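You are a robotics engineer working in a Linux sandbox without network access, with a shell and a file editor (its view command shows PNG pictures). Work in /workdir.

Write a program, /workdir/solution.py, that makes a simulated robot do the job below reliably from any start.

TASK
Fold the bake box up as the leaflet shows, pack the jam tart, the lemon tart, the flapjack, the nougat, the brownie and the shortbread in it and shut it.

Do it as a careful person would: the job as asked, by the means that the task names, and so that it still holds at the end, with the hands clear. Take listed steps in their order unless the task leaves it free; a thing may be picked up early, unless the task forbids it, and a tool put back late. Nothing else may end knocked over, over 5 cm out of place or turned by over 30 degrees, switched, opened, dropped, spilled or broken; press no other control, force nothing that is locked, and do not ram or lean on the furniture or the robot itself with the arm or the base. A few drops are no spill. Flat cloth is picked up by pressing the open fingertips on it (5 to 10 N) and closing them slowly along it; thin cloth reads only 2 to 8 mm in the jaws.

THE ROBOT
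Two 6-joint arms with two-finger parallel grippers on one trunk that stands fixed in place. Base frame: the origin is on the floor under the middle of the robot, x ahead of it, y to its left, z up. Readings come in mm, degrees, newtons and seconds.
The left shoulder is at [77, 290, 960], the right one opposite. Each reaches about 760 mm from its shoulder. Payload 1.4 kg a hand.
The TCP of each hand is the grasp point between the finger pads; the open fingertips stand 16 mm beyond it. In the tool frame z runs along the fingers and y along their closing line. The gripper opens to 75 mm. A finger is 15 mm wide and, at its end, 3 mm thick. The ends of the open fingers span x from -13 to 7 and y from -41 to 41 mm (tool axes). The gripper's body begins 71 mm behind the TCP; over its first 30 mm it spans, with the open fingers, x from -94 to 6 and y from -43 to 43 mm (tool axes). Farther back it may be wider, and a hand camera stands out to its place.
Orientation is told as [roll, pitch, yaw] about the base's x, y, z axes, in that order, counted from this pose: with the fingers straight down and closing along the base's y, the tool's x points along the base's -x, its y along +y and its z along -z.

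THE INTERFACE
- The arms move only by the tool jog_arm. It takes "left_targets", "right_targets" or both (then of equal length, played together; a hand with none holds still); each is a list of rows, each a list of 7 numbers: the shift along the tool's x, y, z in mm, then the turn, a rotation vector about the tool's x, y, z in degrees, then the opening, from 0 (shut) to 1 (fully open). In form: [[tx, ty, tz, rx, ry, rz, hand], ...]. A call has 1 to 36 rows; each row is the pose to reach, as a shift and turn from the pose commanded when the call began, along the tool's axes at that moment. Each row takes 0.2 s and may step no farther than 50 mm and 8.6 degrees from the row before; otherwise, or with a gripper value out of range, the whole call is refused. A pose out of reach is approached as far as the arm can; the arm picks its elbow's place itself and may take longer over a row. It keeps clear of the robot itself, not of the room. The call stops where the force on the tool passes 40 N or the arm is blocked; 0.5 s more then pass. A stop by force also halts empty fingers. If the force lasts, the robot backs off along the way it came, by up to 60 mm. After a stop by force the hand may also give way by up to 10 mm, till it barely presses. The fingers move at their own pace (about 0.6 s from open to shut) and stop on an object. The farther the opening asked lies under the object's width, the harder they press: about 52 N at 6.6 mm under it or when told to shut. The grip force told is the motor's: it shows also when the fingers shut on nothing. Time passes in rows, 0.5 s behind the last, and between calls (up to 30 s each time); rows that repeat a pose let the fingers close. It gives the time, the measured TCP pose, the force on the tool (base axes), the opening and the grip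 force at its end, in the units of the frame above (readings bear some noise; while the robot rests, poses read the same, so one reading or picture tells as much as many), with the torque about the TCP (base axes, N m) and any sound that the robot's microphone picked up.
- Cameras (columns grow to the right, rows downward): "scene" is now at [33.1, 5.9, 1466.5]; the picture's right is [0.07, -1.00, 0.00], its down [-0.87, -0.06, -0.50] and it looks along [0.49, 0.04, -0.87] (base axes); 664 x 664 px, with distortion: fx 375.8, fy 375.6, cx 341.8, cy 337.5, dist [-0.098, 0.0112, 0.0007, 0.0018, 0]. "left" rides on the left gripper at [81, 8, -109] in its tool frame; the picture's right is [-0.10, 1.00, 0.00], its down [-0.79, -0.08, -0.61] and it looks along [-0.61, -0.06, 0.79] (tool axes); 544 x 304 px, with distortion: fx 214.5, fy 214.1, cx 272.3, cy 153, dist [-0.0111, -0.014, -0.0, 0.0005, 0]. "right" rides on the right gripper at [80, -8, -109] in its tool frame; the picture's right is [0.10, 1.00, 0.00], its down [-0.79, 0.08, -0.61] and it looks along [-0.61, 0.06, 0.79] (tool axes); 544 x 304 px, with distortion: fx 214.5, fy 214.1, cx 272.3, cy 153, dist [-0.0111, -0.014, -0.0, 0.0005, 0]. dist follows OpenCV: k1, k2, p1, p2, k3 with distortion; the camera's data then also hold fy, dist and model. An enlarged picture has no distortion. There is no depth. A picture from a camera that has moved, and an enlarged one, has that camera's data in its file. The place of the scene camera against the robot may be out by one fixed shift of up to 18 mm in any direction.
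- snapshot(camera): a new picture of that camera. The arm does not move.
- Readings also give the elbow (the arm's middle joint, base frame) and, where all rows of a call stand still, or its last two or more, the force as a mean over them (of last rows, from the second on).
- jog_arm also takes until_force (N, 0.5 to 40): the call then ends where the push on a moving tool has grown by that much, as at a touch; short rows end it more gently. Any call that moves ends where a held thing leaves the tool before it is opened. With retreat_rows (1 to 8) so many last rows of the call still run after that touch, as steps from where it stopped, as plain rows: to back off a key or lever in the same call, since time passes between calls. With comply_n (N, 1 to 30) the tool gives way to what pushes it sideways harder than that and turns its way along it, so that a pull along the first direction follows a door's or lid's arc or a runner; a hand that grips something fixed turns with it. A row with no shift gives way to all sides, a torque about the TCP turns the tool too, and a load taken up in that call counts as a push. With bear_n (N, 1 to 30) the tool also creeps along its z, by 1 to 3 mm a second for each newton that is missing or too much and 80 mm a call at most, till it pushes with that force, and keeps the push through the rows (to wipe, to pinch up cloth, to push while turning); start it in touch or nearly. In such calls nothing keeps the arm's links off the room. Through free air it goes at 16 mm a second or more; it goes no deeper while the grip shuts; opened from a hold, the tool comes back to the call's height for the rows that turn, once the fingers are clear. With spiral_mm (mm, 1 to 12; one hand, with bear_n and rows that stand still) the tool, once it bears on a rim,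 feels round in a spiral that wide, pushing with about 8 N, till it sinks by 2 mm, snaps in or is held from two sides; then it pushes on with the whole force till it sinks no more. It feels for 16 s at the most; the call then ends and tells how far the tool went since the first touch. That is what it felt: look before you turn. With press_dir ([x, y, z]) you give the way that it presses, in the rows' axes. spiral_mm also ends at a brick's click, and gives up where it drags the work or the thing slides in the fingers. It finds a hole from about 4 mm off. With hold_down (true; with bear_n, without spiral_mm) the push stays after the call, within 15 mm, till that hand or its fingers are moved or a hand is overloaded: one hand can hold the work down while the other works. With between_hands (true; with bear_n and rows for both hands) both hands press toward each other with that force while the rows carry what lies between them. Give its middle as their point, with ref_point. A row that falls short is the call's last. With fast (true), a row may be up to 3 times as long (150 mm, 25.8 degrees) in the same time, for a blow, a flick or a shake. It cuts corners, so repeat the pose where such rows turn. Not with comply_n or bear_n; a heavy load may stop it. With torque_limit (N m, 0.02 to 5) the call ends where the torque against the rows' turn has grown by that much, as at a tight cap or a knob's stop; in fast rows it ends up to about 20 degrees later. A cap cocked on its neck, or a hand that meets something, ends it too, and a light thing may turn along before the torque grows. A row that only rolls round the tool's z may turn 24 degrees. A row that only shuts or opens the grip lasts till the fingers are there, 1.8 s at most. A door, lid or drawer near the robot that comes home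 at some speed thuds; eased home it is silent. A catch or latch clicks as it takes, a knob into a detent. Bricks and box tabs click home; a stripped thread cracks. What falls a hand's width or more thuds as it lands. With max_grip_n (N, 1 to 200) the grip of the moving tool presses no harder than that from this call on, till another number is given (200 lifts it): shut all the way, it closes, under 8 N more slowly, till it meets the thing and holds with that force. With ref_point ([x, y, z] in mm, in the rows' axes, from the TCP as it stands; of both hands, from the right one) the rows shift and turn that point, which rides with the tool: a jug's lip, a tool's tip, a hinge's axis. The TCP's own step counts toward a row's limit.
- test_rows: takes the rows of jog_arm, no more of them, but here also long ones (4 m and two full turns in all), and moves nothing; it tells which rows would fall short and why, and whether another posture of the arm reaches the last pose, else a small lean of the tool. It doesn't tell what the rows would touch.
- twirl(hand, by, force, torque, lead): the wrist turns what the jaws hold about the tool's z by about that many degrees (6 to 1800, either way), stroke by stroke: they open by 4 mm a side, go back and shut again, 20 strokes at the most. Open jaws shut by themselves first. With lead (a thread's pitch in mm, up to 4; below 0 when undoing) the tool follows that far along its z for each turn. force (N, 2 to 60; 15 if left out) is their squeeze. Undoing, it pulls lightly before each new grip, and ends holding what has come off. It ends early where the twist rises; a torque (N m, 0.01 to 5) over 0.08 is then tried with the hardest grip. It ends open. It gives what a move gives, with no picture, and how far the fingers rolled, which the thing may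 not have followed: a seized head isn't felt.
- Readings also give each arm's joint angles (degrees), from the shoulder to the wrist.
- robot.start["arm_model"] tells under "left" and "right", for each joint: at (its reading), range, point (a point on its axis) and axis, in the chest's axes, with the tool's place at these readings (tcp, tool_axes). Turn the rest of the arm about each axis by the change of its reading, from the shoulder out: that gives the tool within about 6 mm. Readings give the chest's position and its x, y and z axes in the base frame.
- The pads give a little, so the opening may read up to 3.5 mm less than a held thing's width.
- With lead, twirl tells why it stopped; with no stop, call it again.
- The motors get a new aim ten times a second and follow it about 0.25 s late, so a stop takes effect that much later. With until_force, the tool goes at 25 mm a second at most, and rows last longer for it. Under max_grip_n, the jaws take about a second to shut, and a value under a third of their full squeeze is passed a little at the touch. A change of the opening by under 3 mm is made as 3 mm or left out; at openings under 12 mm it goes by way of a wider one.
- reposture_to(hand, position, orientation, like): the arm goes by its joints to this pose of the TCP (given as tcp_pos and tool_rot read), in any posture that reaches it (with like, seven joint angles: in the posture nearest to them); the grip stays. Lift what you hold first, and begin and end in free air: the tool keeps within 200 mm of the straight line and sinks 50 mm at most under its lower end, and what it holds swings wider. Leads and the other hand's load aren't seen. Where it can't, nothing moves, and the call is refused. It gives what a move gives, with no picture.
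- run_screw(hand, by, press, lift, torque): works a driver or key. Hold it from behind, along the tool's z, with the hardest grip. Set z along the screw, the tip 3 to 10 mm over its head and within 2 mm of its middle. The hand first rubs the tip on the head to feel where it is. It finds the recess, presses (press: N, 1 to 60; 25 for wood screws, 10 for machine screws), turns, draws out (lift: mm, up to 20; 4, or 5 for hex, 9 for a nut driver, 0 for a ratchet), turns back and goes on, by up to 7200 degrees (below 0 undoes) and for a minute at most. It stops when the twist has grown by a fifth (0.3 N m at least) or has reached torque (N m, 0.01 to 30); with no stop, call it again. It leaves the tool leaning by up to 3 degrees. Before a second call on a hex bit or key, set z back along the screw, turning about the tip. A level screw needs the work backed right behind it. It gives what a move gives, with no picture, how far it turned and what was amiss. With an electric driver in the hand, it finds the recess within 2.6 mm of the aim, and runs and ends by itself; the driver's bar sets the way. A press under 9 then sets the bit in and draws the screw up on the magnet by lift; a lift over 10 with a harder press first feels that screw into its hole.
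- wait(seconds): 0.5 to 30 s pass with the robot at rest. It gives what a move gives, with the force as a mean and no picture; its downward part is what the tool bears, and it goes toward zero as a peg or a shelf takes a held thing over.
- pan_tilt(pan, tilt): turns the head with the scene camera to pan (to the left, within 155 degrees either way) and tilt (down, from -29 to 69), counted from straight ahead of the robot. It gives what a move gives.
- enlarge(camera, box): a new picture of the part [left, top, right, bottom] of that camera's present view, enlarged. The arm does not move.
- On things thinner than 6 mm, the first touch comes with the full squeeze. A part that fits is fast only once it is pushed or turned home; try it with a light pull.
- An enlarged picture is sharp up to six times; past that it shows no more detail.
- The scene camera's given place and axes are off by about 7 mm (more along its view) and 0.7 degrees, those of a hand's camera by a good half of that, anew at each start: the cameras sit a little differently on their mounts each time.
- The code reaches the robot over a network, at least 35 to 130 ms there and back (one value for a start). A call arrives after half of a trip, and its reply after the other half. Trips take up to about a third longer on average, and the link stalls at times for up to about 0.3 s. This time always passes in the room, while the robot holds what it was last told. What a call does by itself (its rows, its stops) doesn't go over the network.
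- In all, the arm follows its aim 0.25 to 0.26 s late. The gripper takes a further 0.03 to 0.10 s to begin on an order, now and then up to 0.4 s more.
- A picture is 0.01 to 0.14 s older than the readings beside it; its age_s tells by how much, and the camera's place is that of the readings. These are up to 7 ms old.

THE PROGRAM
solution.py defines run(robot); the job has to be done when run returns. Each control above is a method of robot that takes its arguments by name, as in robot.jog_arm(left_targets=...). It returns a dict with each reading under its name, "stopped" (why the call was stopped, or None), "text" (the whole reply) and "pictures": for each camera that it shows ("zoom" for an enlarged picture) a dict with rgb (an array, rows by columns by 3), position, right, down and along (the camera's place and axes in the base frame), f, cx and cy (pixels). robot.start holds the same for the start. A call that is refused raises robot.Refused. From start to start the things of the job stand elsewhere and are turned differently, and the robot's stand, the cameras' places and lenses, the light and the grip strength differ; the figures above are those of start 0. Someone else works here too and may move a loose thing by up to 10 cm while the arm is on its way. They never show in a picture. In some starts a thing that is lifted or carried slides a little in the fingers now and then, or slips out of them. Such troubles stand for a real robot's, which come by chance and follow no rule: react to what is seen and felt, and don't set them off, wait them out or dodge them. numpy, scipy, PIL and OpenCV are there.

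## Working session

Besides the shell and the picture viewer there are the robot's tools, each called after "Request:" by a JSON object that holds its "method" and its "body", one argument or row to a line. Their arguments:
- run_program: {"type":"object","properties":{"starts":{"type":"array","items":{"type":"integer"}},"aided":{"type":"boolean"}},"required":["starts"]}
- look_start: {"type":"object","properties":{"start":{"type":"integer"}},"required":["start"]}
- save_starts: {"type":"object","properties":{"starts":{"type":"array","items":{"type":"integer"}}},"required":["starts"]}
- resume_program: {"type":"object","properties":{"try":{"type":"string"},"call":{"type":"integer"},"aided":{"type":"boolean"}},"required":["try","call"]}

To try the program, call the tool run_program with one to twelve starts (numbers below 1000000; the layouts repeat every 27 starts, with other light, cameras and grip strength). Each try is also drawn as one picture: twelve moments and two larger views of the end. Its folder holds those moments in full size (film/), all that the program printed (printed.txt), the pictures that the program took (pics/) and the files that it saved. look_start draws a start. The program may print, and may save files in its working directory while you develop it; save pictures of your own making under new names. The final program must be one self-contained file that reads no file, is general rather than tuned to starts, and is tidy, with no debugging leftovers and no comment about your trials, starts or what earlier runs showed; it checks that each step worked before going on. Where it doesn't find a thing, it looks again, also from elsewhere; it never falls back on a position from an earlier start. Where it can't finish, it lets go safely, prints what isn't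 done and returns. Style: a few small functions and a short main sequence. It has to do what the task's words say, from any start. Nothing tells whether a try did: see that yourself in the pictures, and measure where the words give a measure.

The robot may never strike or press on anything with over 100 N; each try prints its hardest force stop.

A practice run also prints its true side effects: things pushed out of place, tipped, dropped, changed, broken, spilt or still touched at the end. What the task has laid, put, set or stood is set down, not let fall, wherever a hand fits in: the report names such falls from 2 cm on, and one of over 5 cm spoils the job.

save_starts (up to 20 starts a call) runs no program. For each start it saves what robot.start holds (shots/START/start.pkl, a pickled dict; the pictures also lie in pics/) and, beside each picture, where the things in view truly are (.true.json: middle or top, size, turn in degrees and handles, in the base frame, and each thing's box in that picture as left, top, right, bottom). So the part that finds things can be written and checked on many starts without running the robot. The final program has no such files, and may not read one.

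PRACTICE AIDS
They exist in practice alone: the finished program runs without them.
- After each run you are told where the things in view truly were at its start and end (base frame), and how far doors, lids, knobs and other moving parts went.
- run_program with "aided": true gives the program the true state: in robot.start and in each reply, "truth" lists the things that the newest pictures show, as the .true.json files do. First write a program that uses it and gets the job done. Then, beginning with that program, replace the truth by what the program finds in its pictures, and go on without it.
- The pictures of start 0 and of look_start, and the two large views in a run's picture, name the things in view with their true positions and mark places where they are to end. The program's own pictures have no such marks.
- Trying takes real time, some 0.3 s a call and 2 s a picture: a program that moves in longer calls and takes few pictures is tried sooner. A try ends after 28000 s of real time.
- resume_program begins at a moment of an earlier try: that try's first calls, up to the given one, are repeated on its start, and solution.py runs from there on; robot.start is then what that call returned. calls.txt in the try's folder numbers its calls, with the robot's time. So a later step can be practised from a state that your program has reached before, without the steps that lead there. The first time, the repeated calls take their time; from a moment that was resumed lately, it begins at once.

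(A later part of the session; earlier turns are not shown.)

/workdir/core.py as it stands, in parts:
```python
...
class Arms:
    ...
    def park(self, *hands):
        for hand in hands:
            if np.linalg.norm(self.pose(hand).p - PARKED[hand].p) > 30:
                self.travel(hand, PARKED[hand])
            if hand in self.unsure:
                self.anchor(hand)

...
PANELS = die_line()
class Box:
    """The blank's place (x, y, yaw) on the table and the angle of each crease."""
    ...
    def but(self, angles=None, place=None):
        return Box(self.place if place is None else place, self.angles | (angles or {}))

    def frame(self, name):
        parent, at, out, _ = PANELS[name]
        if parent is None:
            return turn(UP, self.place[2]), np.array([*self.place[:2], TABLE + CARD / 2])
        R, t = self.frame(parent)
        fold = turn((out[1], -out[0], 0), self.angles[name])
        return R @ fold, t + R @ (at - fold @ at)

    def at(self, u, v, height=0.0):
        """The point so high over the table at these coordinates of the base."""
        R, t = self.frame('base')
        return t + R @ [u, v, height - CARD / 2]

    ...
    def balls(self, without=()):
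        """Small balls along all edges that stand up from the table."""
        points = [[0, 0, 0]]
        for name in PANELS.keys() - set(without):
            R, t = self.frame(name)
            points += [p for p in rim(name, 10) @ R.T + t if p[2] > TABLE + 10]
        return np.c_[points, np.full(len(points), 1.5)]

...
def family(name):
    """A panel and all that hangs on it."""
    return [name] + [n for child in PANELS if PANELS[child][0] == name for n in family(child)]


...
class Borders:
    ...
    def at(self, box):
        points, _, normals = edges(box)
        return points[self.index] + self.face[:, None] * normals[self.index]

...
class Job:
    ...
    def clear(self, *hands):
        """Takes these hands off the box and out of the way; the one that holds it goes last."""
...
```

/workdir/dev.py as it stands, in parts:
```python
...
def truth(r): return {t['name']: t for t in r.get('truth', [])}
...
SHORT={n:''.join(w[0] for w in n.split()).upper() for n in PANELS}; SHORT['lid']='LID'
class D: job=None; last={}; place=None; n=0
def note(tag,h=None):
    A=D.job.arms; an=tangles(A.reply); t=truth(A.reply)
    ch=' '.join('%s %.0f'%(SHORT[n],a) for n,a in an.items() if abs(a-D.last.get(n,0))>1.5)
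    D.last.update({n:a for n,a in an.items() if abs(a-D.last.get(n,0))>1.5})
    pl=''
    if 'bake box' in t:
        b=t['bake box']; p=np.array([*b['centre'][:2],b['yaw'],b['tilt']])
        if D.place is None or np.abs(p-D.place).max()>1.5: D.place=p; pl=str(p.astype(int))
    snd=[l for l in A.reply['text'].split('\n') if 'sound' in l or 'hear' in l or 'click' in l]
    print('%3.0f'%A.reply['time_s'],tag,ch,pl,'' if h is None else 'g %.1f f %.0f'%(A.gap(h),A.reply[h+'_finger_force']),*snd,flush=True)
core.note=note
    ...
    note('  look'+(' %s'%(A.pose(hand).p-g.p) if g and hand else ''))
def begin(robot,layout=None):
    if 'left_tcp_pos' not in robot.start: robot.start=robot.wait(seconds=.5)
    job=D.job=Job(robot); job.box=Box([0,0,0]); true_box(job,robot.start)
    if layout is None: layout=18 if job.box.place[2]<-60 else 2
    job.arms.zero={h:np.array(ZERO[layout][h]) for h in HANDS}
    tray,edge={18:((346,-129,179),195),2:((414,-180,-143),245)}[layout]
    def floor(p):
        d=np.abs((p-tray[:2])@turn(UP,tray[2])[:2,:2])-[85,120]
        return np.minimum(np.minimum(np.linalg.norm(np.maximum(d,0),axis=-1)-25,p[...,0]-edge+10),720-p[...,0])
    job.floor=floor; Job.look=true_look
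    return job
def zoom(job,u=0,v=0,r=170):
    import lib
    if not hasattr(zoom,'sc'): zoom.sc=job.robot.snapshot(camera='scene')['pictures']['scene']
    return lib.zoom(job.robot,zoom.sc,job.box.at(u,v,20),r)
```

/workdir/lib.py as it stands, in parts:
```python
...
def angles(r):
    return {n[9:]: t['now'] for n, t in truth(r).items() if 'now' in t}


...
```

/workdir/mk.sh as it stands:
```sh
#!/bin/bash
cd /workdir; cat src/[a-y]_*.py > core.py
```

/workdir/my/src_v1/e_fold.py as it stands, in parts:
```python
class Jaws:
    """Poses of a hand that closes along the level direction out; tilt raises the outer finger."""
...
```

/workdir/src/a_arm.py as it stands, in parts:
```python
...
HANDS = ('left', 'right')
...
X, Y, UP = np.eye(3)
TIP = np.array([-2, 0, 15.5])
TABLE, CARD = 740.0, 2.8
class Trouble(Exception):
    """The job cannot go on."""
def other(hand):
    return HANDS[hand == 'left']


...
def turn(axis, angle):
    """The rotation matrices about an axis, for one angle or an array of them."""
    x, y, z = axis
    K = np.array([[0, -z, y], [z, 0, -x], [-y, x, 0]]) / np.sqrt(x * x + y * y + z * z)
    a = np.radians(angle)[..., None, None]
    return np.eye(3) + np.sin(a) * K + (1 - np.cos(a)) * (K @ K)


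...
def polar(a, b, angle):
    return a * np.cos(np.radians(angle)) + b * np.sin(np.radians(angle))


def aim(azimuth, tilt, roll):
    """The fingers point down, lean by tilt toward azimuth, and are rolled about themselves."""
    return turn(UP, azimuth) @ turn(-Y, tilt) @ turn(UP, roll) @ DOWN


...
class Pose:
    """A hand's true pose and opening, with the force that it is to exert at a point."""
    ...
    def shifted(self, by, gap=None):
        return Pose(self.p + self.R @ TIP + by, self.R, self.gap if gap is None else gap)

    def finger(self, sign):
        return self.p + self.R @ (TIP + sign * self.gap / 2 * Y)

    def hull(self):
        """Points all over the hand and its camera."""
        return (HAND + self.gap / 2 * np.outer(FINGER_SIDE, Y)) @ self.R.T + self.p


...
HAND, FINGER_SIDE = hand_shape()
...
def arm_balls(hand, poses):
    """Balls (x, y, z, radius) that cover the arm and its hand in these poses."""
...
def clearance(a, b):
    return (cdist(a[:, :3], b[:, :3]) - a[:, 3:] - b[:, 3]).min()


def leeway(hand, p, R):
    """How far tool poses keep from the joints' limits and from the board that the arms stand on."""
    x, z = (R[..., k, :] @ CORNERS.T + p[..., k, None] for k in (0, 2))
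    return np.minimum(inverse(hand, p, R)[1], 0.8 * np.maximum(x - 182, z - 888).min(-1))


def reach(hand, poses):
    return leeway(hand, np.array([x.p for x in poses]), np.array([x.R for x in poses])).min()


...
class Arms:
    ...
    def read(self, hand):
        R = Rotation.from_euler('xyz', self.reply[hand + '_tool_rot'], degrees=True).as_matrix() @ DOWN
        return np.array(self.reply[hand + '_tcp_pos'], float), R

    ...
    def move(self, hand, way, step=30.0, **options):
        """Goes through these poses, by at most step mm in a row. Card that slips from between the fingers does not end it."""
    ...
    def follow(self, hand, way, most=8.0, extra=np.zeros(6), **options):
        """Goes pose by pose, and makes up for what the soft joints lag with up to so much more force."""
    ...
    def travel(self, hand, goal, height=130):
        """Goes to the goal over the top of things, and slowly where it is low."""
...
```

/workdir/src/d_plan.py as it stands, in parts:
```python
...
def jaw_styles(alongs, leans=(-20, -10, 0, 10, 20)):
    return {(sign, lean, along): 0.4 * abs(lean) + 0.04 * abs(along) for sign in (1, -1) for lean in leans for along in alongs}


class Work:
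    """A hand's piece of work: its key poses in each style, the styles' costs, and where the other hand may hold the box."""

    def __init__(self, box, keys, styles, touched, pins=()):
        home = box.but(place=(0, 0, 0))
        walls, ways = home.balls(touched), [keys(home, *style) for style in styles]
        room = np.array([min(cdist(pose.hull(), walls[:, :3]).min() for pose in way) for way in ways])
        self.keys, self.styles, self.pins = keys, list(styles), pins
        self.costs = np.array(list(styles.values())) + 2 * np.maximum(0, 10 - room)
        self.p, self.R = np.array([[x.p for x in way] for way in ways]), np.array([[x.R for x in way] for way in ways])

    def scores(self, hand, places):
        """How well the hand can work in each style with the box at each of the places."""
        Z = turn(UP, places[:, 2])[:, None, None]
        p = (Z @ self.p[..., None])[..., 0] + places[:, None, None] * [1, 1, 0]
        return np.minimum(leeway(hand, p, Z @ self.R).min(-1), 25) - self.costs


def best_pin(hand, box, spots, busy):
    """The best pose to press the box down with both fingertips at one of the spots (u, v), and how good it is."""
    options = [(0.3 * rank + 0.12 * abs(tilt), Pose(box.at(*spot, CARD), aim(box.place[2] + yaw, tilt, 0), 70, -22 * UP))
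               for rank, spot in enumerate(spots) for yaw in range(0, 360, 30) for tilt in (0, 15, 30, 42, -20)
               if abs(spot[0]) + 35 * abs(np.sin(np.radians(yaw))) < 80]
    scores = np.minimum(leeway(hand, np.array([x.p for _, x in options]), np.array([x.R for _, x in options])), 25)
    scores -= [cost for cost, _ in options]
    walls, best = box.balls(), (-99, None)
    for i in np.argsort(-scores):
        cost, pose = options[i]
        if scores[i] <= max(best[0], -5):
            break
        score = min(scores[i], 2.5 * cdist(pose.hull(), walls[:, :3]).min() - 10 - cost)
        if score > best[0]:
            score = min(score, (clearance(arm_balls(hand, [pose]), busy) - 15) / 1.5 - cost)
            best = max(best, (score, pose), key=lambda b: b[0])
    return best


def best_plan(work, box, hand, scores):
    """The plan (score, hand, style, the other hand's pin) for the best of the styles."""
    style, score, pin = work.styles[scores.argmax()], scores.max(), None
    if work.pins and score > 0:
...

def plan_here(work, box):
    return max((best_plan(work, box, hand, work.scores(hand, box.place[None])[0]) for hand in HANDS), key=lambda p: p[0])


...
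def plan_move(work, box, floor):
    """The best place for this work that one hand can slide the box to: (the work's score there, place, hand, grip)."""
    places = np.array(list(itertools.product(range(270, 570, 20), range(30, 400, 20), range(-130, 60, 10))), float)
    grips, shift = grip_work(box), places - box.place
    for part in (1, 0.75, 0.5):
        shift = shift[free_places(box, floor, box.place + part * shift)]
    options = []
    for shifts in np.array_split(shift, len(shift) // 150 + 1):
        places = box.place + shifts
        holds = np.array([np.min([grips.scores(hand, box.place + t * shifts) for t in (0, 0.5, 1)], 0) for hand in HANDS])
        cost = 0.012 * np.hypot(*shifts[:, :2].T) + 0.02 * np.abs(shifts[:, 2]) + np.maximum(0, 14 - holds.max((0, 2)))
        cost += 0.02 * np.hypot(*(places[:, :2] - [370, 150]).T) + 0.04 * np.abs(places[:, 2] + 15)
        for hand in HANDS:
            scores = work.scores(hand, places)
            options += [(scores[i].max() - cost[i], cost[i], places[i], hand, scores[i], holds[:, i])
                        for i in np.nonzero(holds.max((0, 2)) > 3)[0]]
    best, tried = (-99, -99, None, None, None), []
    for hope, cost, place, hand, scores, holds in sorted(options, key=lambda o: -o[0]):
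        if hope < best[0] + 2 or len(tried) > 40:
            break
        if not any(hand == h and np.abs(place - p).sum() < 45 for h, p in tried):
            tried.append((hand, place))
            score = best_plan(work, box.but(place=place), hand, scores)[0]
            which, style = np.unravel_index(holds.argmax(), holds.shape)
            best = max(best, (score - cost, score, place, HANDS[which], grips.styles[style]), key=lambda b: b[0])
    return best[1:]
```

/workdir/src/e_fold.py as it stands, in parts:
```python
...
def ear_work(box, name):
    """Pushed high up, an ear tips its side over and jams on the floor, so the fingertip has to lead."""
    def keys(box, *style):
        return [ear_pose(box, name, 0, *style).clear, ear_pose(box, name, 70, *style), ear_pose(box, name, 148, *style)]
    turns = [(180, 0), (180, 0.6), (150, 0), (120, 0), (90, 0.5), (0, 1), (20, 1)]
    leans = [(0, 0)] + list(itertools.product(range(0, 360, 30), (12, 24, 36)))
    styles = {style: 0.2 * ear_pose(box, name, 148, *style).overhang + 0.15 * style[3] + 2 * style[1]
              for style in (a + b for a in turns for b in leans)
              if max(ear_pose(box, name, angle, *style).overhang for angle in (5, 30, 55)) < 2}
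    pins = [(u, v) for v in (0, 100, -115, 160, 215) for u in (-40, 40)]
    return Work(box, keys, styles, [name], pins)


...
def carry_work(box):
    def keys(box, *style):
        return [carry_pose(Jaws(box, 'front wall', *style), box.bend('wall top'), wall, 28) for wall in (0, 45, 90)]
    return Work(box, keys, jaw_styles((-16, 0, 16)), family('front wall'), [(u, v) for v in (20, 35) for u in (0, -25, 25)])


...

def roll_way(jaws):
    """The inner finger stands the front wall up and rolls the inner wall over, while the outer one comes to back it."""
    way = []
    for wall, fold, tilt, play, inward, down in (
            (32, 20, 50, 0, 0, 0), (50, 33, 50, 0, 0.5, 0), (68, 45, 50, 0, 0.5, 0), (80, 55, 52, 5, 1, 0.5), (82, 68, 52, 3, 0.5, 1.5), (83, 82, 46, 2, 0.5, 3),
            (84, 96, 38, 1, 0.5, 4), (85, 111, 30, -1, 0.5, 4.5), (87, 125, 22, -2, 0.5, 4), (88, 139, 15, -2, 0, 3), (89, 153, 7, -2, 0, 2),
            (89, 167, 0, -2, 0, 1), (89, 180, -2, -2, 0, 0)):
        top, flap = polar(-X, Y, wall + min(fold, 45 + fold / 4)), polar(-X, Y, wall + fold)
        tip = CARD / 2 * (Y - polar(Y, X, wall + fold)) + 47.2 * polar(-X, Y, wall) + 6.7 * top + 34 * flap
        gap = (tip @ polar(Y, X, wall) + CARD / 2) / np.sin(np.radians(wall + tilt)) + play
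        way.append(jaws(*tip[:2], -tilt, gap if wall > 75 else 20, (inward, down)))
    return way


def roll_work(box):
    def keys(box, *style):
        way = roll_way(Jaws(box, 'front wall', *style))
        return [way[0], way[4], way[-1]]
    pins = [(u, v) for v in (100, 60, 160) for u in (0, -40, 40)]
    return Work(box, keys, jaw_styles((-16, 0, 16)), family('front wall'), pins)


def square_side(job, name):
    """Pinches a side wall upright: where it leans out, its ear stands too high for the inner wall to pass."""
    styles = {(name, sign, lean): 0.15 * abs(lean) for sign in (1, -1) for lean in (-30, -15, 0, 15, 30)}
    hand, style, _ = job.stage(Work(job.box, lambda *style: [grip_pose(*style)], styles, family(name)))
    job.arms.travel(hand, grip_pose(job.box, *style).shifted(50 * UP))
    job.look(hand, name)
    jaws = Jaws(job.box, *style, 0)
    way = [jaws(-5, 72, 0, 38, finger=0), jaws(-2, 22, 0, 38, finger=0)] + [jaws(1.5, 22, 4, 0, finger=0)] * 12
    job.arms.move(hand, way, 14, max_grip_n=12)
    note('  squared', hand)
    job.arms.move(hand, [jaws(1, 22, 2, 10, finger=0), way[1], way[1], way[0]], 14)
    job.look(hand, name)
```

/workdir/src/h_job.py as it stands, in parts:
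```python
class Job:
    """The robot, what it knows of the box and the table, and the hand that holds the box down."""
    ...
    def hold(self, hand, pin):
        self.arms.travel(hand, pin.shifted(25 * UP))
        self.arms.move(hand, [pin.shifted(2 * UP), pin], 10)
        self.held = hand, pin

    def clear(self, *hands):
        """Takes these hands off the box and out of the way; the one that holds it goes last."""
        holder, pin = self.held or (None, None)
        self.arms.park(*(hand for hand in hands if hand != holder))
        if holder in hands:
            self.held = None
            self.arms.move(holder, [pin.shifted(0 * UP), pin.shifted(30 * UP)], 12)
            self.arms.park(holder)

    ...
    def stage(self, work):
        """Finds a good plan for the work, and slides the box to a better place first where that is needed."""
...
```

View /workdir/my/v.jpg

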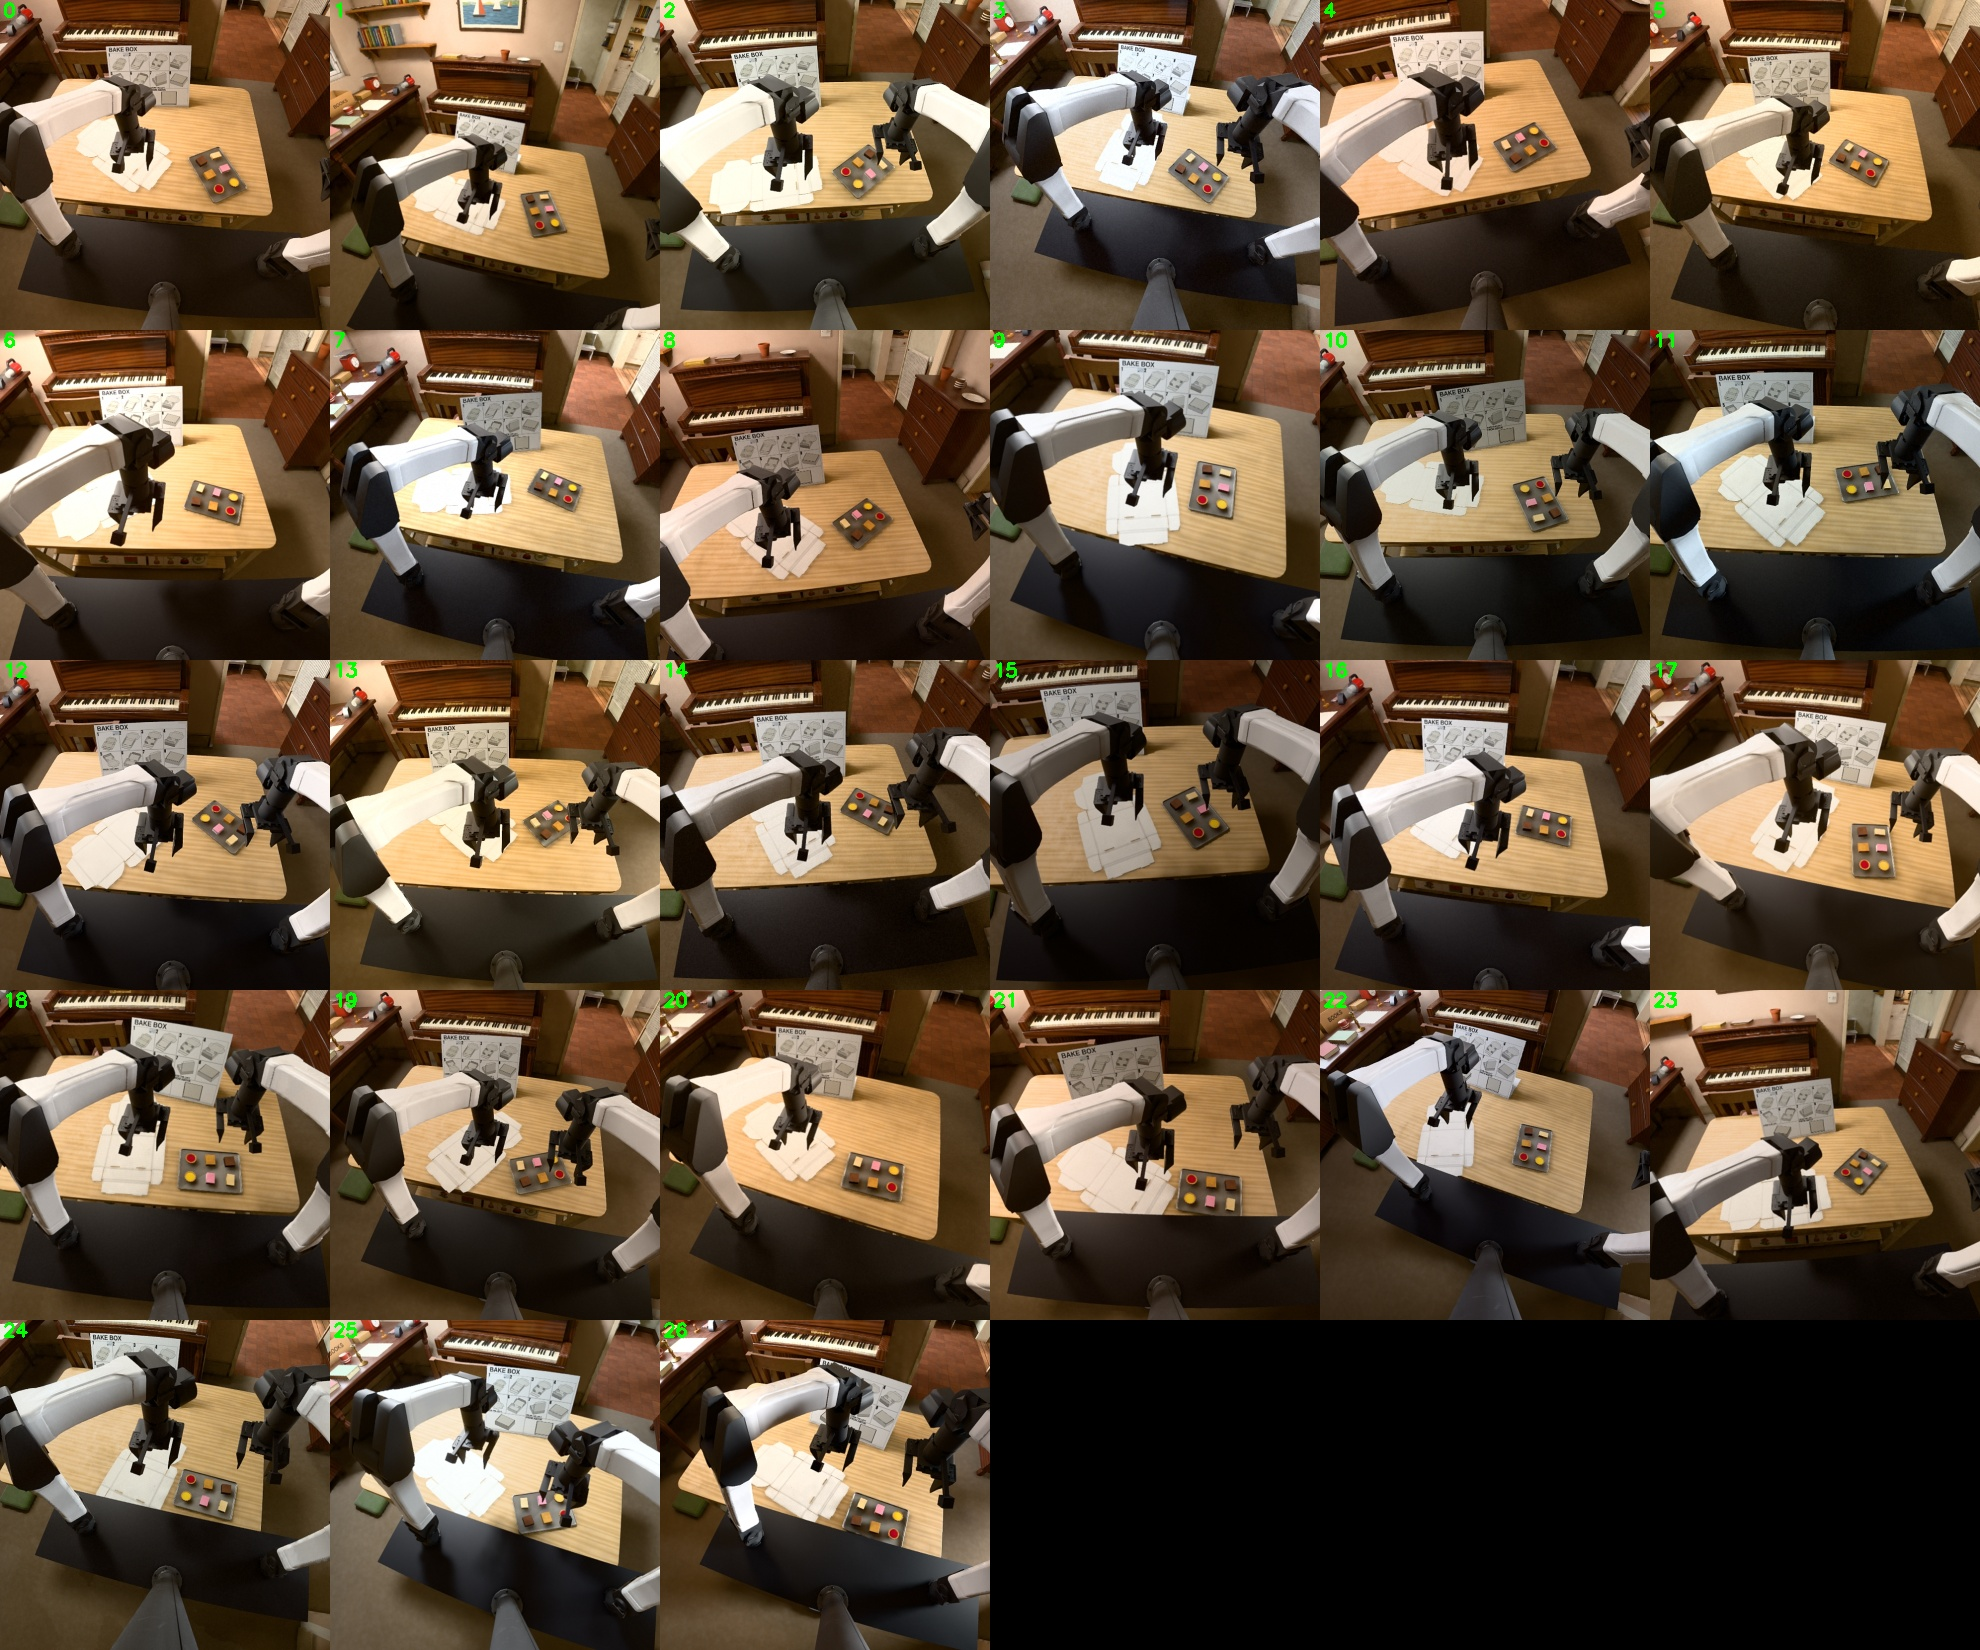

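```bash
cd /workdir; python3 - <<'EOF'
s=open('src/a_arm.py').read()
s=s.replace('''    def finger(self, sign):''','''    def placed(self, place):
        """This pose turned and shifted from the origin to a place (x, y, yaw)."""
        R = turn(UP, place[2])
        return Pose(R @ self.point + place * [1, 1, 0], R @ self.R, self.gap, R @ self.force, (self.point - self.p) @ self.R)

    def finger(self, sign):''')
open('src/a_arm.py','w').write(s)

s=open('src/d_plan.py').read()
a=s.index("class Work:"); b=s.index("def plan_here")
s=s[:a]+'''class Work:
    """A hand's piece of work: its key poses in each style, the styles' costs, and the ways the other hand may hold the box."""

    def __init__(self, box, keys, styles, touched, pins=(), hands=HANDS):
        home = box.but(place=(0, 0, 0))
        walls, ways = home.balls(touched), [keys(home, *style) for style in styles]
        room = np.array([min(cdist(pose.hull(), walls[:, :3]).min() for pose in way) for way in ways])
        self.keys, self.styles, self.pins, self.hands = keys, list(styles), pins, hands
        self.costs = np.array(list(styles.values())) + 2 * np.maximum(0, 10 - room)
        self.p, self.R = np.array([[x.p for x in way] for way in ways]), np.array([[x.R for x in way] for way in ways])

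    def scores(self, hand, places):
        """How well the hand can work in each style with the box at each of the places."""
        Z = turn(UP, places[:, 2])[:, None, None]
        p = (Z @ self.p[..., None])[..., 0] + places[:, None, None] * [1, 1, 0]
        return np.minimum(leeway(hand, p, Z @ self.R).min(-1), 25) - self.costs


def floor_pins(box, spots):
    """The ways to press the box down with both fingertips at one of the spots (u, v), the first of which are the best."""
    def keys(box, spot, yaw, tilt):
        return [Pose(box.at(*spot, CARD), aim(box.place[2] + yaw, tilt, 0), 70, -22 * UP)]
    return Work(box, keys, {(spot, yaw, tilt): 0.3 * rank + 0.12 * abs(tilt) for rank, spot in enumerate(spots) for yaw in range(0, 360, 30)
                            for tilt in (0, 15, 30, 42, -20) if abs(spot[0]) + 35 * abs(np.sin(np.radians(yaw))) < 80}, ())


def best_pin(hand, box, pins, busy):
    """The best way for this hand to hold the box while it keeps clear of the busy arm, and how good that is."""
    scores, best = pins.scores(hand, box.place[None])[0], (-99, None)
    for i in np.argsort(-scores):
        if scores[i] <= max(best[0], -5):
            break
        keys = pins.keys(box, *pins.styles[i])
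        score = min(scores[i], (clearance(arm_balls(hand, keys), busy) - 15) / 1.5 - pins.costs[i])
        best = max(best, (score, keys), key=lambda b: b[0])
    return best


def best_plan(work, box, hand, scores):
    """The plan (score, hand, style, the other hand's pin) for the best of the styles."""
    style, score, pin = work.styles[scores.argmax()], scores.max(), None
    if work.pins and score > 0:
        keys = work.keys(box, *style)
        holds, pin = best_pin(other(hand), box, work.pins, arm_balls(hand, keys + [keys[1].shifted(90 * UP)]))
        score = min(score, holds + 4)
    return score, hand, style, pin


'''+s[b:]
s=s.replace("work.scores(hand, box.place[None])[0]) for hand in HANDS)","work.scores(hand, box.place[None])[0]) for hand in work.hands)").replace("        for hand in HANDS:\n            scores = work.scores","        for hand in work.hands:\n            scores = work.scores")
open('src/d_plan.py','w').write(s)

s=open('src/e_fold.py').read()
s=s.replace("return Work(box, keys, styles, [name], pins)","return Work(box, keys, styles, [name], floor_pins(box, pins))")
s=s.replace("family('front wall'), [(u, v) for v in (20, 35) for u in (0, -25, 25)])","family('front wall'), floor_pins(box, [(u, v) for v in (20, 35) for u in (0, -25, 25)]))")
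a=s.index("def roll_way"); b=s.index("def square_side")
s=s[:a]+'''def roll_way(jaws):
    """The inner finger stands the front wall up and rolls the inner wall over, while the outer one comes to back it."""
    way = []
    for wall, fold, tilt, play, inward, down in ((32, 20, 50, 0, 0, 0), (50, 33, 50, 0, 0.5, 0), (68, 45, 50, 0, 0.5, 0), (80, 55, 52, 5, 1, 0.5),
                                                 (82, 68, 52, 3, 0.5, 1.5), (83, 82, 46, 2, 0.5, 3), (84, 96, 38, 2, 0.5, 4), (85, 111, 30, 2, 0.5, 4.5)):
        top, flap = polar(-X, Y, wall + min(fold, 45 + fold / 4)), polar(-X, Y, wall + fold)
        tip = CARD / 2 * (Y - polar(Y, X, wall + fold)) + 47.2 * polar(-X, Y, wall) + 6.7 * top + 32 * flap
        gap = (tip @ polar(Y, X, wall) + CARD / 2) / np.sin(np.radians(wall + tilt)) + play
        way.append(jaws(*tip[:2], -tilt, gap if wall > 75 else 20, (inward, down)))
    return way


def roll_work(box):
    def keys(box, *style):
        jaws = Jaws(box, 'front wall', *style)
        return [*roll_way(jaws)[::4], jaws(8, CARD, 0, 10)]
    pins = [(u, v) for v in (100, 60, 160) for u in (0, -40, 40)]
    return Work(box, keys, jaw_styles((-16, 0, 16)), family('front wall'), floor_pins(box, pins))


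def roll_front(job):
    """Rolls the inner wall down over the ears, squeezes its tabs along the floor and presses them into their slots."""
    arms = job.arms
    hand, style, pin = job.stage(roll_work(job.box))
    job.hold(other(hand), pin)
    jaws = Jaws(job.box, 'front wall', *style)
    arms.travel(hand, roll_way(jaws)[0].shifted(30 * UP + 25 * jaws.out), 100)
    job.look(hand)
    jaws = Jaws(job.box, 'front wall', *style)
    arms.follow(hand, roll_way(jaws), 5, max_grip_n=30)
    note('  rolled', hand)
    way = [jaws(40, 29, -18, 48, (0, 5)), jaws(39, 18, -8, 44, (0, 7)), jaws(36, 8, 0, 40, (0, 10)), jaws(36, CARD, 0, 38, (0, 14))]
    arms.move(hand, [pose for pose in way for _ in range(3)], 10)
    note('  down', hand)
    arms.move(hand, [jaws(-CARD / 2, CARD, 0, max(gap, 9.5), (0, 5), finger=1, squeeze=max(gap, 9.5) - gap + 6)
                     for gap in np.r_[np.arange(38, 6, -2), [6] * 10]], max_grip_n=60)
    note('  squeezed', hand)
    shut = 6 < arms.gap(hand) < 11
    loose = jaws(3.3, 6, 0, min(75, arms.gap(hand) + (20 if shut else 50)), finger=0)
    arms.move(hand, [loose] * 4 + [loose.shifted(70 * UP)], 12)
    if not shut:
        raise Trouble('the inner wall does not go down')
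    above = jaws(5.5, 70, 0, 1, finger=0)
    arms.follow(hand, [above, above.shifted(-14 * UP)], max_grip_n=10)
    arms.move(hand, [jaws(5.5, 47, 0, 1, (0, force), finger=0) for force in (0, 0, 14, 28, 28, 28, 28, 14, 0)] + [above], 10)
    note('  pressed', hand)


'''+s[b:]
s+='''

def wing_pose(box, angle, wing, sign, lean, share, gap=26):
    """The jaws astride a wing while the back wall stands at this angle. They lean to the front, and turn along by a share."""
    R, t = box.but({'back wall': angle, 'lid': 0, wing: 90}).frame(wing)
    point = t + R @ [np.sign(PANELS[wing][1][0]) * 110, 200, 0]
    return Pose(point, aim(box.place[2] + 90, lean + share * angle, 90 - 90 * sign), gap, tool_point=TIP - 10 * UP)


def lid_work(box):
    styles = {(wing, sign, lean, share): 0.15 * abs(lean + 20) + 4 * (1 - share) for wing in ('left lid wing', 'right lid wing')
              for sign in (1, -1) for lean in (-32, -20, -8, 5) for share in (0.4, 0.7, 1) if sign > 0 or lean + 65 * (share - 1) > -30}
    pins = floor_pins(box, [(u, v) for v in (0, -25) for u in (0, -40, 40)])
    return Work(box, lambda box, *style: [wing_pose(box, angle, *style) for angle in (0, 30, 65)], styles, family('lid'), pins)


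def raise_back(job):
    """Takes the lid by a wing and lifts it, so that the back wall stays partly up."""
    hand, style, pin = job.stage(lid_work(job.box))
    job.hold(other(hand), pin)
    job.arms.travel(hand, wing_pose(job.box, job.box.angles['back wall'], *style).shifted(50 * UP))
    job.look(hand, 'back wall')
    rest = job.box.angles['back wall']
    start = wing_pose(job.box, rest, *style)
    job.arms.move(hand, [start.shifted(50 * UP), start] + [start.shifted(0 * UP, 1)] * 5, 12, max_grip_n=12)
    note('  pinched', hand)
    job.arms.move(hand, [wing_pose(job.box, angle, *style, 1) for angle in np.r_[np.linspace(rest, 68, 12), [68] * 10]], 14)
    note('  lifted', hand)
    way = [wing_pose(job.box, angle, *style, gap) for angle, gap in ((58, 1), (48, 1), (38, 1), (38, 26), (38, 26), (38, 26))]
    job.arms.move(hand, way + [way[-1].shifted(-50 * way[-1].R[:, 2])], 14)
    job.look(hand, 'back wall')
'''
open('src/e_fold.py','w').write(s)

s=open('src/h_job.py').read()
s=s.replace('''        self.arms.travel(hand, pin.shifted(25 * UP))
        self.arms.move(hand, [pin.shifted(2 * UP), pin], 10)
''','''        self.arms.travel(hand, pin[0].shifted(25 * UP))
        self.arms.move(hand, [pin[0].shifted(2 * UP)] + pin, 10)
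''').replace("[pin.shifted(0 * UP), pin.shifted(30 * UP)]","[pin[-1].shifted(0 * UP), pin[0].shifted(0 * UP), pin[0].shifted(30 * UP)]")
open('src/h_job.py','w').write(s)
EOF
cat > src/f_pack.py <<'EOF'


# Length, width and height of each pastry, and its place (u, v) in the box.
FOOD = {'jam tart': (42, 41, 17, (-50, 30)), 'lemon tart': (42, 41, 17, (50, 30)), 'flapjack': (42, 36, 18, (0, -26)),
        'nougat': (40, 30, 20, (50, -27)), 'brownie': (38, 38, 20, (0, 32)), 'shortbread': (44, 28, 17, (-50, -27))}
PAD = np.array([-3, 0, 9.0])


def pick_pose(name, spot, twist, lean):
    """The open jaws round a pastry that lies at the spot (x, y, z of its foot, yaw)."""
    length, width, height, _ = FOOD[name]
    return Pose(spot[:3] + height / 2 * UP, aim(spot[3] + twist, lean, 0), 18 + (length if twist % 180 else width), tool_point=PAD)


def best_pick(job, hand, name):
    """How well this hand can take the pastry, and in which style."""
    things = np.vstack([job.box.balls()] + [[*(spot[:3] + 9 * UP), 21] for n, spot in job.food.items() if n != name])
    options = []
    for twist, lean in itertools.product(range(0, 360, 15 if 'tart' in name else 90), range(-30, 41, 5)):
        pose = pick_pose(name, job.food[name], twist, lean)
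        room = clearance(np.c_[pose.hull(), np.zeros(len(HAND))], things)
        cost = 0.25 * abs(lean) + 0.3 * (pose.gap - 18 - FOOD[name][1]) + 2 * max(0, 8 - room)
        options.append((min(reach(hand, [pose, pose.shifted(50 * UP)]), 20) - cost, (twist, lean)))
    return max(options)


def slot_pose(box, name, twist, lean, gap=0):
    return Pose(box.at(*FOOD[name][3], CARD + FOOD[name][2] / 2), aim(box.place[2] + twist, lean, 0), gap, tool_point=PAD)


def slot_work(box, names, hands, liked):
    def keys(box, *style):
        return [slot_pose(box, name, *style, FOOD[name][1]).shifted(height * UP) for name in names for height in (0, 65)]
    return Work(box, keys, {(twist, lean): 0.2 * abs(lean - liked) for twist in (0, 180) for lean in range(0, 31, 5)}, (), hands=hands)


def pack(job, name):
    """Carries a pastry to its place in the box, low and in a light grip."""
    arms, picks = job.arms, {hand: best_pick(job, hand, name) for hand in HANDS}
    best = max(picks.values())
    if best[0] < -10:
        raise Trouble(f'no hand reaches the {name}')
    hand, style, _ = job.stage(slot_work(job.box, [name], [h for h in HANDS if picks[h][0] > min(best[0] - 1, 10)], best[1][1]))
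    arms.travel(hand, pick_pose(name, job.food[name], *picks[hand][1]).shifted(50 * UP), 85)
    job.look_at_food(hand, name)
    grip = best_pick(job, hand, name)[1]
    pose = pick_pose(name, job.food[name], *grip)
    arms.follow(hand, [pose.shifted(30 * UP), pose], 3)
    arms.move(hand, [pose.shifted(0 * UP, 0)] * 10, max_grip_n=4)
    width = arms.gap(hand)
    note('  took %s %s' % (name, grip), hand)
    arms.travel(hand, slot_pose(job.box, name, *style).shifted(62 * UP), 68)
    job.look(hand)
    pose = slot_pose(job.box, name, *style).shifted(0.2 * abs(grip[1] - style[1]) * UP)
    arms.follow(hand, [pose.shifted(55 * UP), pose.shifted(25 * UP), pose], 3)
    note('  put', hand)
    loose = pose.shifted(0 * UP, width + 8)
    arms.move(hand, [loose] * 4 + [loose.shifted(60 * UP)], 10)
EOF
cat > src/g_shut.py <<'EOF'


def shut_pose(box, angle, roll, toward, tilt, force=0):
    """The fingertips behind the lid when it has come round by this angle, with the back wall's share counted in."""
    R, t = box.but({'back wall': min(angle, 90), 'lid': max(angle - 90, 0)}).frame('lid')
    point = t + R @ [0, 267, -CARD / 2] - 22 * (R[:, 1] if angle > 90 else UP)
    axes = aim(box.place[2] + toward, tilt, roll - toward)
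    return Pose(point - 4 * R[:, 2] * [1, 1, 0], axes, 2, force * R[:, 2])


def backstop(box, roll, toward, tilt):
    """The shut fingers stand on the table in front of the box."""
    pose = Pose(box.at(0, -84, 0), aim(box.place[2] + toward, tilt, roll), 2, -10 * UP)
    return [pose.shifted(box.at(0, -20, 10) - box.at(0, 0)), pose]


def shut_work(box):
    def keys(box, *style):
        return [shut_pose(box, angle, *style) for angle in (20, 180, 55, 90, 135)]
    leans = [(0, 0), (-90, 15), (-90, 30)] + list(itertools.product((0, 180, -45, -135), (15, 30)))
    stops = Work(box, backstop, {style: 0.1 * abs(style[1] - 90) + 0.3 * (45 - style[2]) for style in
                                 itertools.product(range(-90, 91, 30), (50, 70, 90, 110, 130), (45, 38, 30))}, ['front wall'])
    return Work(box, keys, {(roll, *lean): 0.15 * lean[1] for roll in range(0, 360, 45) for lean in leans}, PANELS, stops)


def shut(job):
    """Pushes the back wall upright and the lid over and down, while the other hand keeps the box from sliding."""
    arms = job.arms
    hand, style, pin = job.stage(shut_work(job.box))
    job.hold(other(hand), pin)
    rest = job.box.angles['back wall'] + job.box.angles['lid']
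    behind = job.box.at(0, 30) - job.box.at(0, 0)
    arms.travel(hand, shut_pose(job.box, rest, *style).shifted(behind), 200)
    job.look(hand)
    for k, angle in enumerate(np.r_[np.linspace(rest, 90, 6), np.arange(100, 181, 10)]):
        arms.move(hand, [shut_pose(job.box, angle, *style, 1.5 * (k > 1))], 10)
        job.look(None)
        note('  %.0f' % angle, hand)
        if angle in (90, 130, 160, 170, 180):
            zoom(job)
    for force in (6, 12, 20):
        arms.move(hand, [shut_pose(job.box, 180, *style, force)] * 3, 10)
        note('  press %.0f' % force, hand)
    arms.move(hand, [shut_pose(job.box, 180, *style), shut_pose(job.box, 180, *style).shifted(60 * UP)], 10)
EOF
./mk.sh; python3 - <<'EOF'
s=open('/workdir/dev.py').read()
s=s.replace("def begin(robot,layout=None):","""def true_food(job,hand=None,name=None):
    r=job.robot.snapshot(camera=hand or 'scene')
    for n,t in truth(r).items():
        if n in FOOD: job.food[n]=np.array([*t['centre'][:2],t['centre'][2]-FOOD[n][2]/2,t['yaw']])
    pickle.dump(dict(hand=hand,name=name,reply={k:v for k,v in job.arms.reply.items() if k!='pictures'},pic=dict(r['pictures'][hand or 'scene']),food=job.food),open('food%03d.pkl'%D.n,'wb')); D.n+=1
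def listen(robot):
    jog=robot.jog_arm
    def wrapped(**kw):
        r=jog(**kw)
        for l in r['text'].split('\\n'):
            if any(w in l for w in ('sound','hear','click','thud')): print('   ',l[:150])
        return r
    robot.jog_arm=wrapped
def begin(robot,layout=None):
    listen(robot)""").replace("Job.look=true_look","Job.look=true_look; Job.look_at_food=true_food; job.food={}; core.zoom=zoom").replace(",*snd,flush",",flush")
open('/workdir/dev.py','w').write(s)
EOF
cat > my/t6.py <<'EOF'
import sys,time; sys.path.insert(0,'/workdir')
from dev import *
an={n:90 for n in PANELS if n not in('base','back wall','lid')}
for label,mk,extra in (('lid',lid_work,{}),('slots',lambda b:slot_work(b,list(FOOD),['right'],5),{'back wall':35}),('shut',shut_work,{'back wall':35})):
    b=Box([0,0,0],an|extra); t=time.time(); w=mk(b); print(label,'%.1fs'%(time.time()-t),'mincost %.0f'%w.costs.min(), w.pins and 'pin %.0f'%w.pins.costs.min())
    for x in (320,380,440,500):
        print(x,' | '.join(' '.join('%3d'%max(-9,plan_here(w,b.but(place=(x,y,yaw)))[0]) for yaw in (-90,-60,-30,0,30)) for y in (60,130,200,270)))
EOF
python3 my/t6.py
```

```text
lid 0.2s mincost 0 pin 0
320  20  20  22  12  -3 |  20  20  22  20  -3 |  20  -9  -5  22  -5 |  20  -9  21   5  -9
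380  -9  13  16  13  -9 |  -9  13  10  20  -2 |  -9  10   6  22   9 |  -9   7   3   2  10
440  -9   0   7  14  -8 |  -9   2   5  20  -3 |  -9  -4   3  17   7 |  -9  -9  -9  -9  10
500  -9  -9   5  12  -2 |  -9  -9   3  14  -3 |  -9  -9   1   8   5 |  -9  -9  -9  -9  -9
slots 0.1s mincost 3 ()
320  21   8   2  -9  -9 |  17   3  -9  -9  -9 |  -9  -9  -9  -9  -9 |  -9  -9  -9  -9  -9
380  19  15   2   0   0 |  -8  -9  -9  -9  -9 |  -9  -9  -9  -9  -9 |  -9  -9  -9  -9  -9
440  -4  -9  -9  -1  11 |  -9  -9  -9  -9  -9 |  -9  -9  -9  -9  -9 |  -9  -9  -9  -9  -9
500  -9  -9  -9  -9  -9 |  -9  -9  -9  -9  -9 |  -9  -9  -9  -9  -9 |  -9  -9  -9  -9  -9
shut 0.2s mincost 0 pin 0
320  -7  -9  -9  17   3 |  -9  -9  -9  17   4 |  -9  -9  -9  17   4 |  -9  -9  -9   2   4
380  -9  -9  10  22  16 |  -9  -6  10  11  16 |  -9  -6  10  11  16 |  -9  -2  10  11  14
440  -9   1  11  11   8 |  -9   1  11  11   8 |  -9  -5   0  11  16 |  -9  -9   0  11   8
500  -9  -9  14  19  11 |  -9  -9  14  11  17 |  -9  -9   1  11  -9 |  -9  -9   1   5  -9
```

```bash
cd /workdir; python3 - <<'EOF'
s=open('src/f_pack.py').read()
a=s.index("FOOD = {"); b=s.index("PAD =")
s=s[:a]+'''FOOD = {'jam tart': (42, 41, 17, (-49, 29)), 'lemon tart': (42, 41, 17, (49, 29)), 'flapjack': (42, 36, 18, (-49, -27)),
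        'nougat': (40, 30, 20, (0, 30)), 'brownie': (38, 38, 20, (49, -27)), 'shortbread': (44, 28, 17, (0, -24))}
'''+s[b:]
s=s.replace("def best_pick(job, hand, name):","def best_pick(job, hand, name, liked=15):").replace("cost = 0.25 * abs(lean) +","cost = 0.3 * abs(lean - liked) +").replace("range(-30, 41, 5)","range(-20, 36, 5)")
s=s.replace("for twist in (0, 180) for lean in range(0, 31, 5)}","for twist in range(0, 360, 90) for lean in range(-5, 36, 5)}")
s=s.replace("*picks[hand][1]).shifted","*best_pick(job, hand, name, style[1])[1]).shifted").replace("grip = best_pick(job, hand, name)[1]","grip = best_pick(job, hand, name, style[1])[1]")
open('src/f_pack.py','w').write(s)
EOF
./mk.sh; sed -i "s/('lid',lid_work,{}),//; s/,('shut',shut_work,{'back wall':35}))/,)/; s/\['right'\],5/['right'],20/" my/t6.py; python3 my/t6.py
```

```text
slots 0.2s mincost 0 ()
320  25  10   4  21   2 |  20  10  -9  19   0 |  -7  -9  -9  -5  -9 |  -9  -9  -9  -9  -9
380  22  18  21  19   4 |  10  -3  15   7  -9 |  -9  -9  -4  -9  -9 |  -9  -9  -9  -9  -9
440  12  19  17  12  16 |  -9  -3   4  -9  -9 |  -9  -9  -9  -9  -9 |  -9  -9  -9  -9  -9
500  -9   9  -1  -9   2 |  -9  -9  -9  -9  -9 |  -9  -9  -9  -9  -9 |  -9  -9  -9  -9  -9
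```

```bash
cd /workdir; tail -1 runs/054_start18/calls.txt; cat > solution.py <<'EOF'
import sys; sys.path.insert(0,'/workdir')
from dev import *
def run(robot):
    job=begin(robot,18); A=job.arms
    job.box=Box([307,206,-29],{n:90 for n in PANELS if n not in('base','back wall','lid')})
    A.park(*HANDS); job.look(None); job.look_at_food()
    try:
        raise_back(job)
        job.clear(*HANDS); job.look(None); zoom(job,0,50,220)
        for name in FOOD: pack(job,name)
        job.clear(*HANDS); job.look(None); zoom(job,0,50,220)
        shut(job)
    except Trouble as e: print(e)
    job.clear(*HANDS); job.look(None); zoom(job); print({SHORT[n]:round(a) for n,a in job.box.angles.items()})
EOF
```

```text
339 872.8 s enlarge
```

Request:
{"method": "resume_program", "body": {
  "try": "054_start18",
  "call": 339,
  "aided": true
}}

```text
start 18: the program ran to its end; ended at 941 s after 26 calls; force stops 1, the hardest at 40 N; side effects: none; picture: runs/055_start18/film.png
truly, at the start (base frame, mm): bake box middle [405.0, 189.0, 741.0], turned -89.0 degrees; jam tart middle [385.0, -54.0, 752.0], turned -176.0 degrees; bake box inside top [407.0, 189.0, 743.0], turned -89.0 degrees; lemon tart middle [309.0, -53.0, 752.0], turned 172.0 degrees; flapjack middle [384.0, -129.0, 753.0], turned -177.0 degrees; nougat middle [308.0, -128.0, 754.0], turned 176.0 degrees; brownie middle [383.0, -204.0, 754.0], turned -173.0 degrees; shortbread middle [307.0, -203.0, 752.0], turned 174.0 degrees; baking tray middle [346.0, -129.0, 744.0], turned 179.0 degrees; bake box right front ear middle [304.0, 72.0, 741.0], turned to -0.0 degrees (shut 90.0, open 0.0); bake box front wall middle [305.0, 187.0, 741.0], turned to -0.0 degrees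 (shut 90.0, open 0.0); bake box right side middle [407.0, 73.0, 741.0], turned to 0.0 degrees (shut 90.0, open 0.0); bake box wall top middle [278.0, 186.0, 741.0], turned to -0.0 degrees (shut 90.0, open 0.0); bake box inner wall middle [251.0, 186.0, 741.0], turned to 0.0 degrees (shut 90.0, open 0.0); bake box right back ear middle [507.0, 75.0, 741.0], turned to 0.0 degrees (shut 90.0, open 0.0); bake box left front ear middle [300.0, 302.0, 741.0], turned to -0.0 degrees (shut 90.0, open 0.0)
truly, at the end (base frame, mm): bake box middle [315.0, 145.0, 741.0], turned -29.0 degrees; jam tart middle [385.0, -54.0, 752.0], turned -176.0 degrees; bake box inside top [316.0, 146.0, 743.0], turned -29.0 degrees; lemon tart middle [309.0, -53.0, 752.0], turned 172.0 degrees; flapjack middle [384.0, -129.0, 753.0], turned -177.0 degrees; nougat middle [308.0, -128.0, 754.0], turned 176.0 degrees; brownie middle [383.0, -204.0, 754.0], turned -173.0 degrees; shortbread middle [307.0, -203.0, 752.0], turned 174.0 degrees; bake box left lid wing middle [330.0, 352.0, 793.0], turned to 89.0 degrees (shut 90.0, open 0.0); bake box lid flap middle [437.0, 365.0, 809.0], turned to 99.6 degrees (shut 90.0, open 0.0); bake box lid middle [407.0, 311.0, 775.0], turned to -6.8 degrees (shut 90.0, open 0.0); bake box left back ear middle [293.0, 240.0, 765.0], turned to 89.5 degrees (shut 90.0, open 0.0); bake box left side middle [235.0, 189.0, 765.0], turned to 90.0 degrees (shut 90.0, open 0.0); bake box back wall middle [363.0, 231.0, 750.0], turned to 20.4 degrees (shut 90.0, open 0.0); bake box right lid wing middle [481.0, 269.0, 793.0], turned to 95.9 degrees (shut 90.0, open 0.0); baking tray middle [346.0, -129.0, 744.0], turned 179.0 degrees
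truly, parts that move: bake box right front ear turns from 90 (shut) to 0 (open) degrees: -0 at the start, -0 to -0 on the way, -0 at the end; bake box front wall turns from 90 (shut) to 0 (open) degrees: -0 at the start, -0 to 90 on the way, 89.4 at the end; bake box right side turns from 90 (shut) to 0 (open) degrees: 0 at the start, 0 to 89.8 on the way, 89.7 at the end; bake box wall top turns from 90 (shut) to 0 (open) degrees: -0 at the start, -0 to 94.6 on the way, 94.6 at the end; bake box inner wall turns from 90 (shut) to 0 (open) degrees: 0 at the start, 0 to 99.8 on the way, 84.6 at the end; bake box right back ear turns from 90 (shut) to 0 (open) degrees: 0 at the start, 0 to 89 on the way, 88.9 at the end; bake box left front ear turns from 90 (shut) to 0 (open) degrees: -0 at the start, -0 to -0 on the way, -0 at the end; bake box lid flap turns from 90 (shut) to 0 (open) degrees: 0 at the start, 0 to 172 on the way, 99.6 at the end
874   look LLW 94 LBE 90 LF 101 LS 90 RBE 89 RLW 96 [307 206 -29   0] 
874 plan -5 -> 23 [array([310., 150., -30.]), 'left', ('right side', 1, 0)]   
883   look [-2.3  1.3 -4.2] RS 90 WT 95 IW 84 FW 89  
892   slid  [316 147 -29   0] g 2.8 f 8
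894   look   
894 plan 23 left ('left lid wing', 1, -20, 0.4)   
914   look [-1.6 -2.  -1.1]   
919   pinched LLW 90  g 2.8 f 14
925   lifted LLW 88 LID -19 BW 59 [310 143 -26   3] g 2.5 f 13
927 STOP stopped in row 7 (right hand): the force on the tool passed its limit at 40 N (the reading LID -7 BW 20 [315 145 -29   0] g 25.5 f 0
the left arm was stopped: stopped in row 7 (right hand): the force on the tool passed its limit at 40 N (the readings are from after the stop); the commanded pose is now the measured one
940   look LF 100  
{'B': 0, 'FW': 89, 'WT': 95, 'IW': 84, 'BW': 20, 'LID': -7, 'LF': 100, 'LS': 90, 'LFE': 90, 'LBE': 90, 'LLW': 89, 'RS': 90, 'RFE': 90, 'RBE': 89, 'RLW': 96}
```

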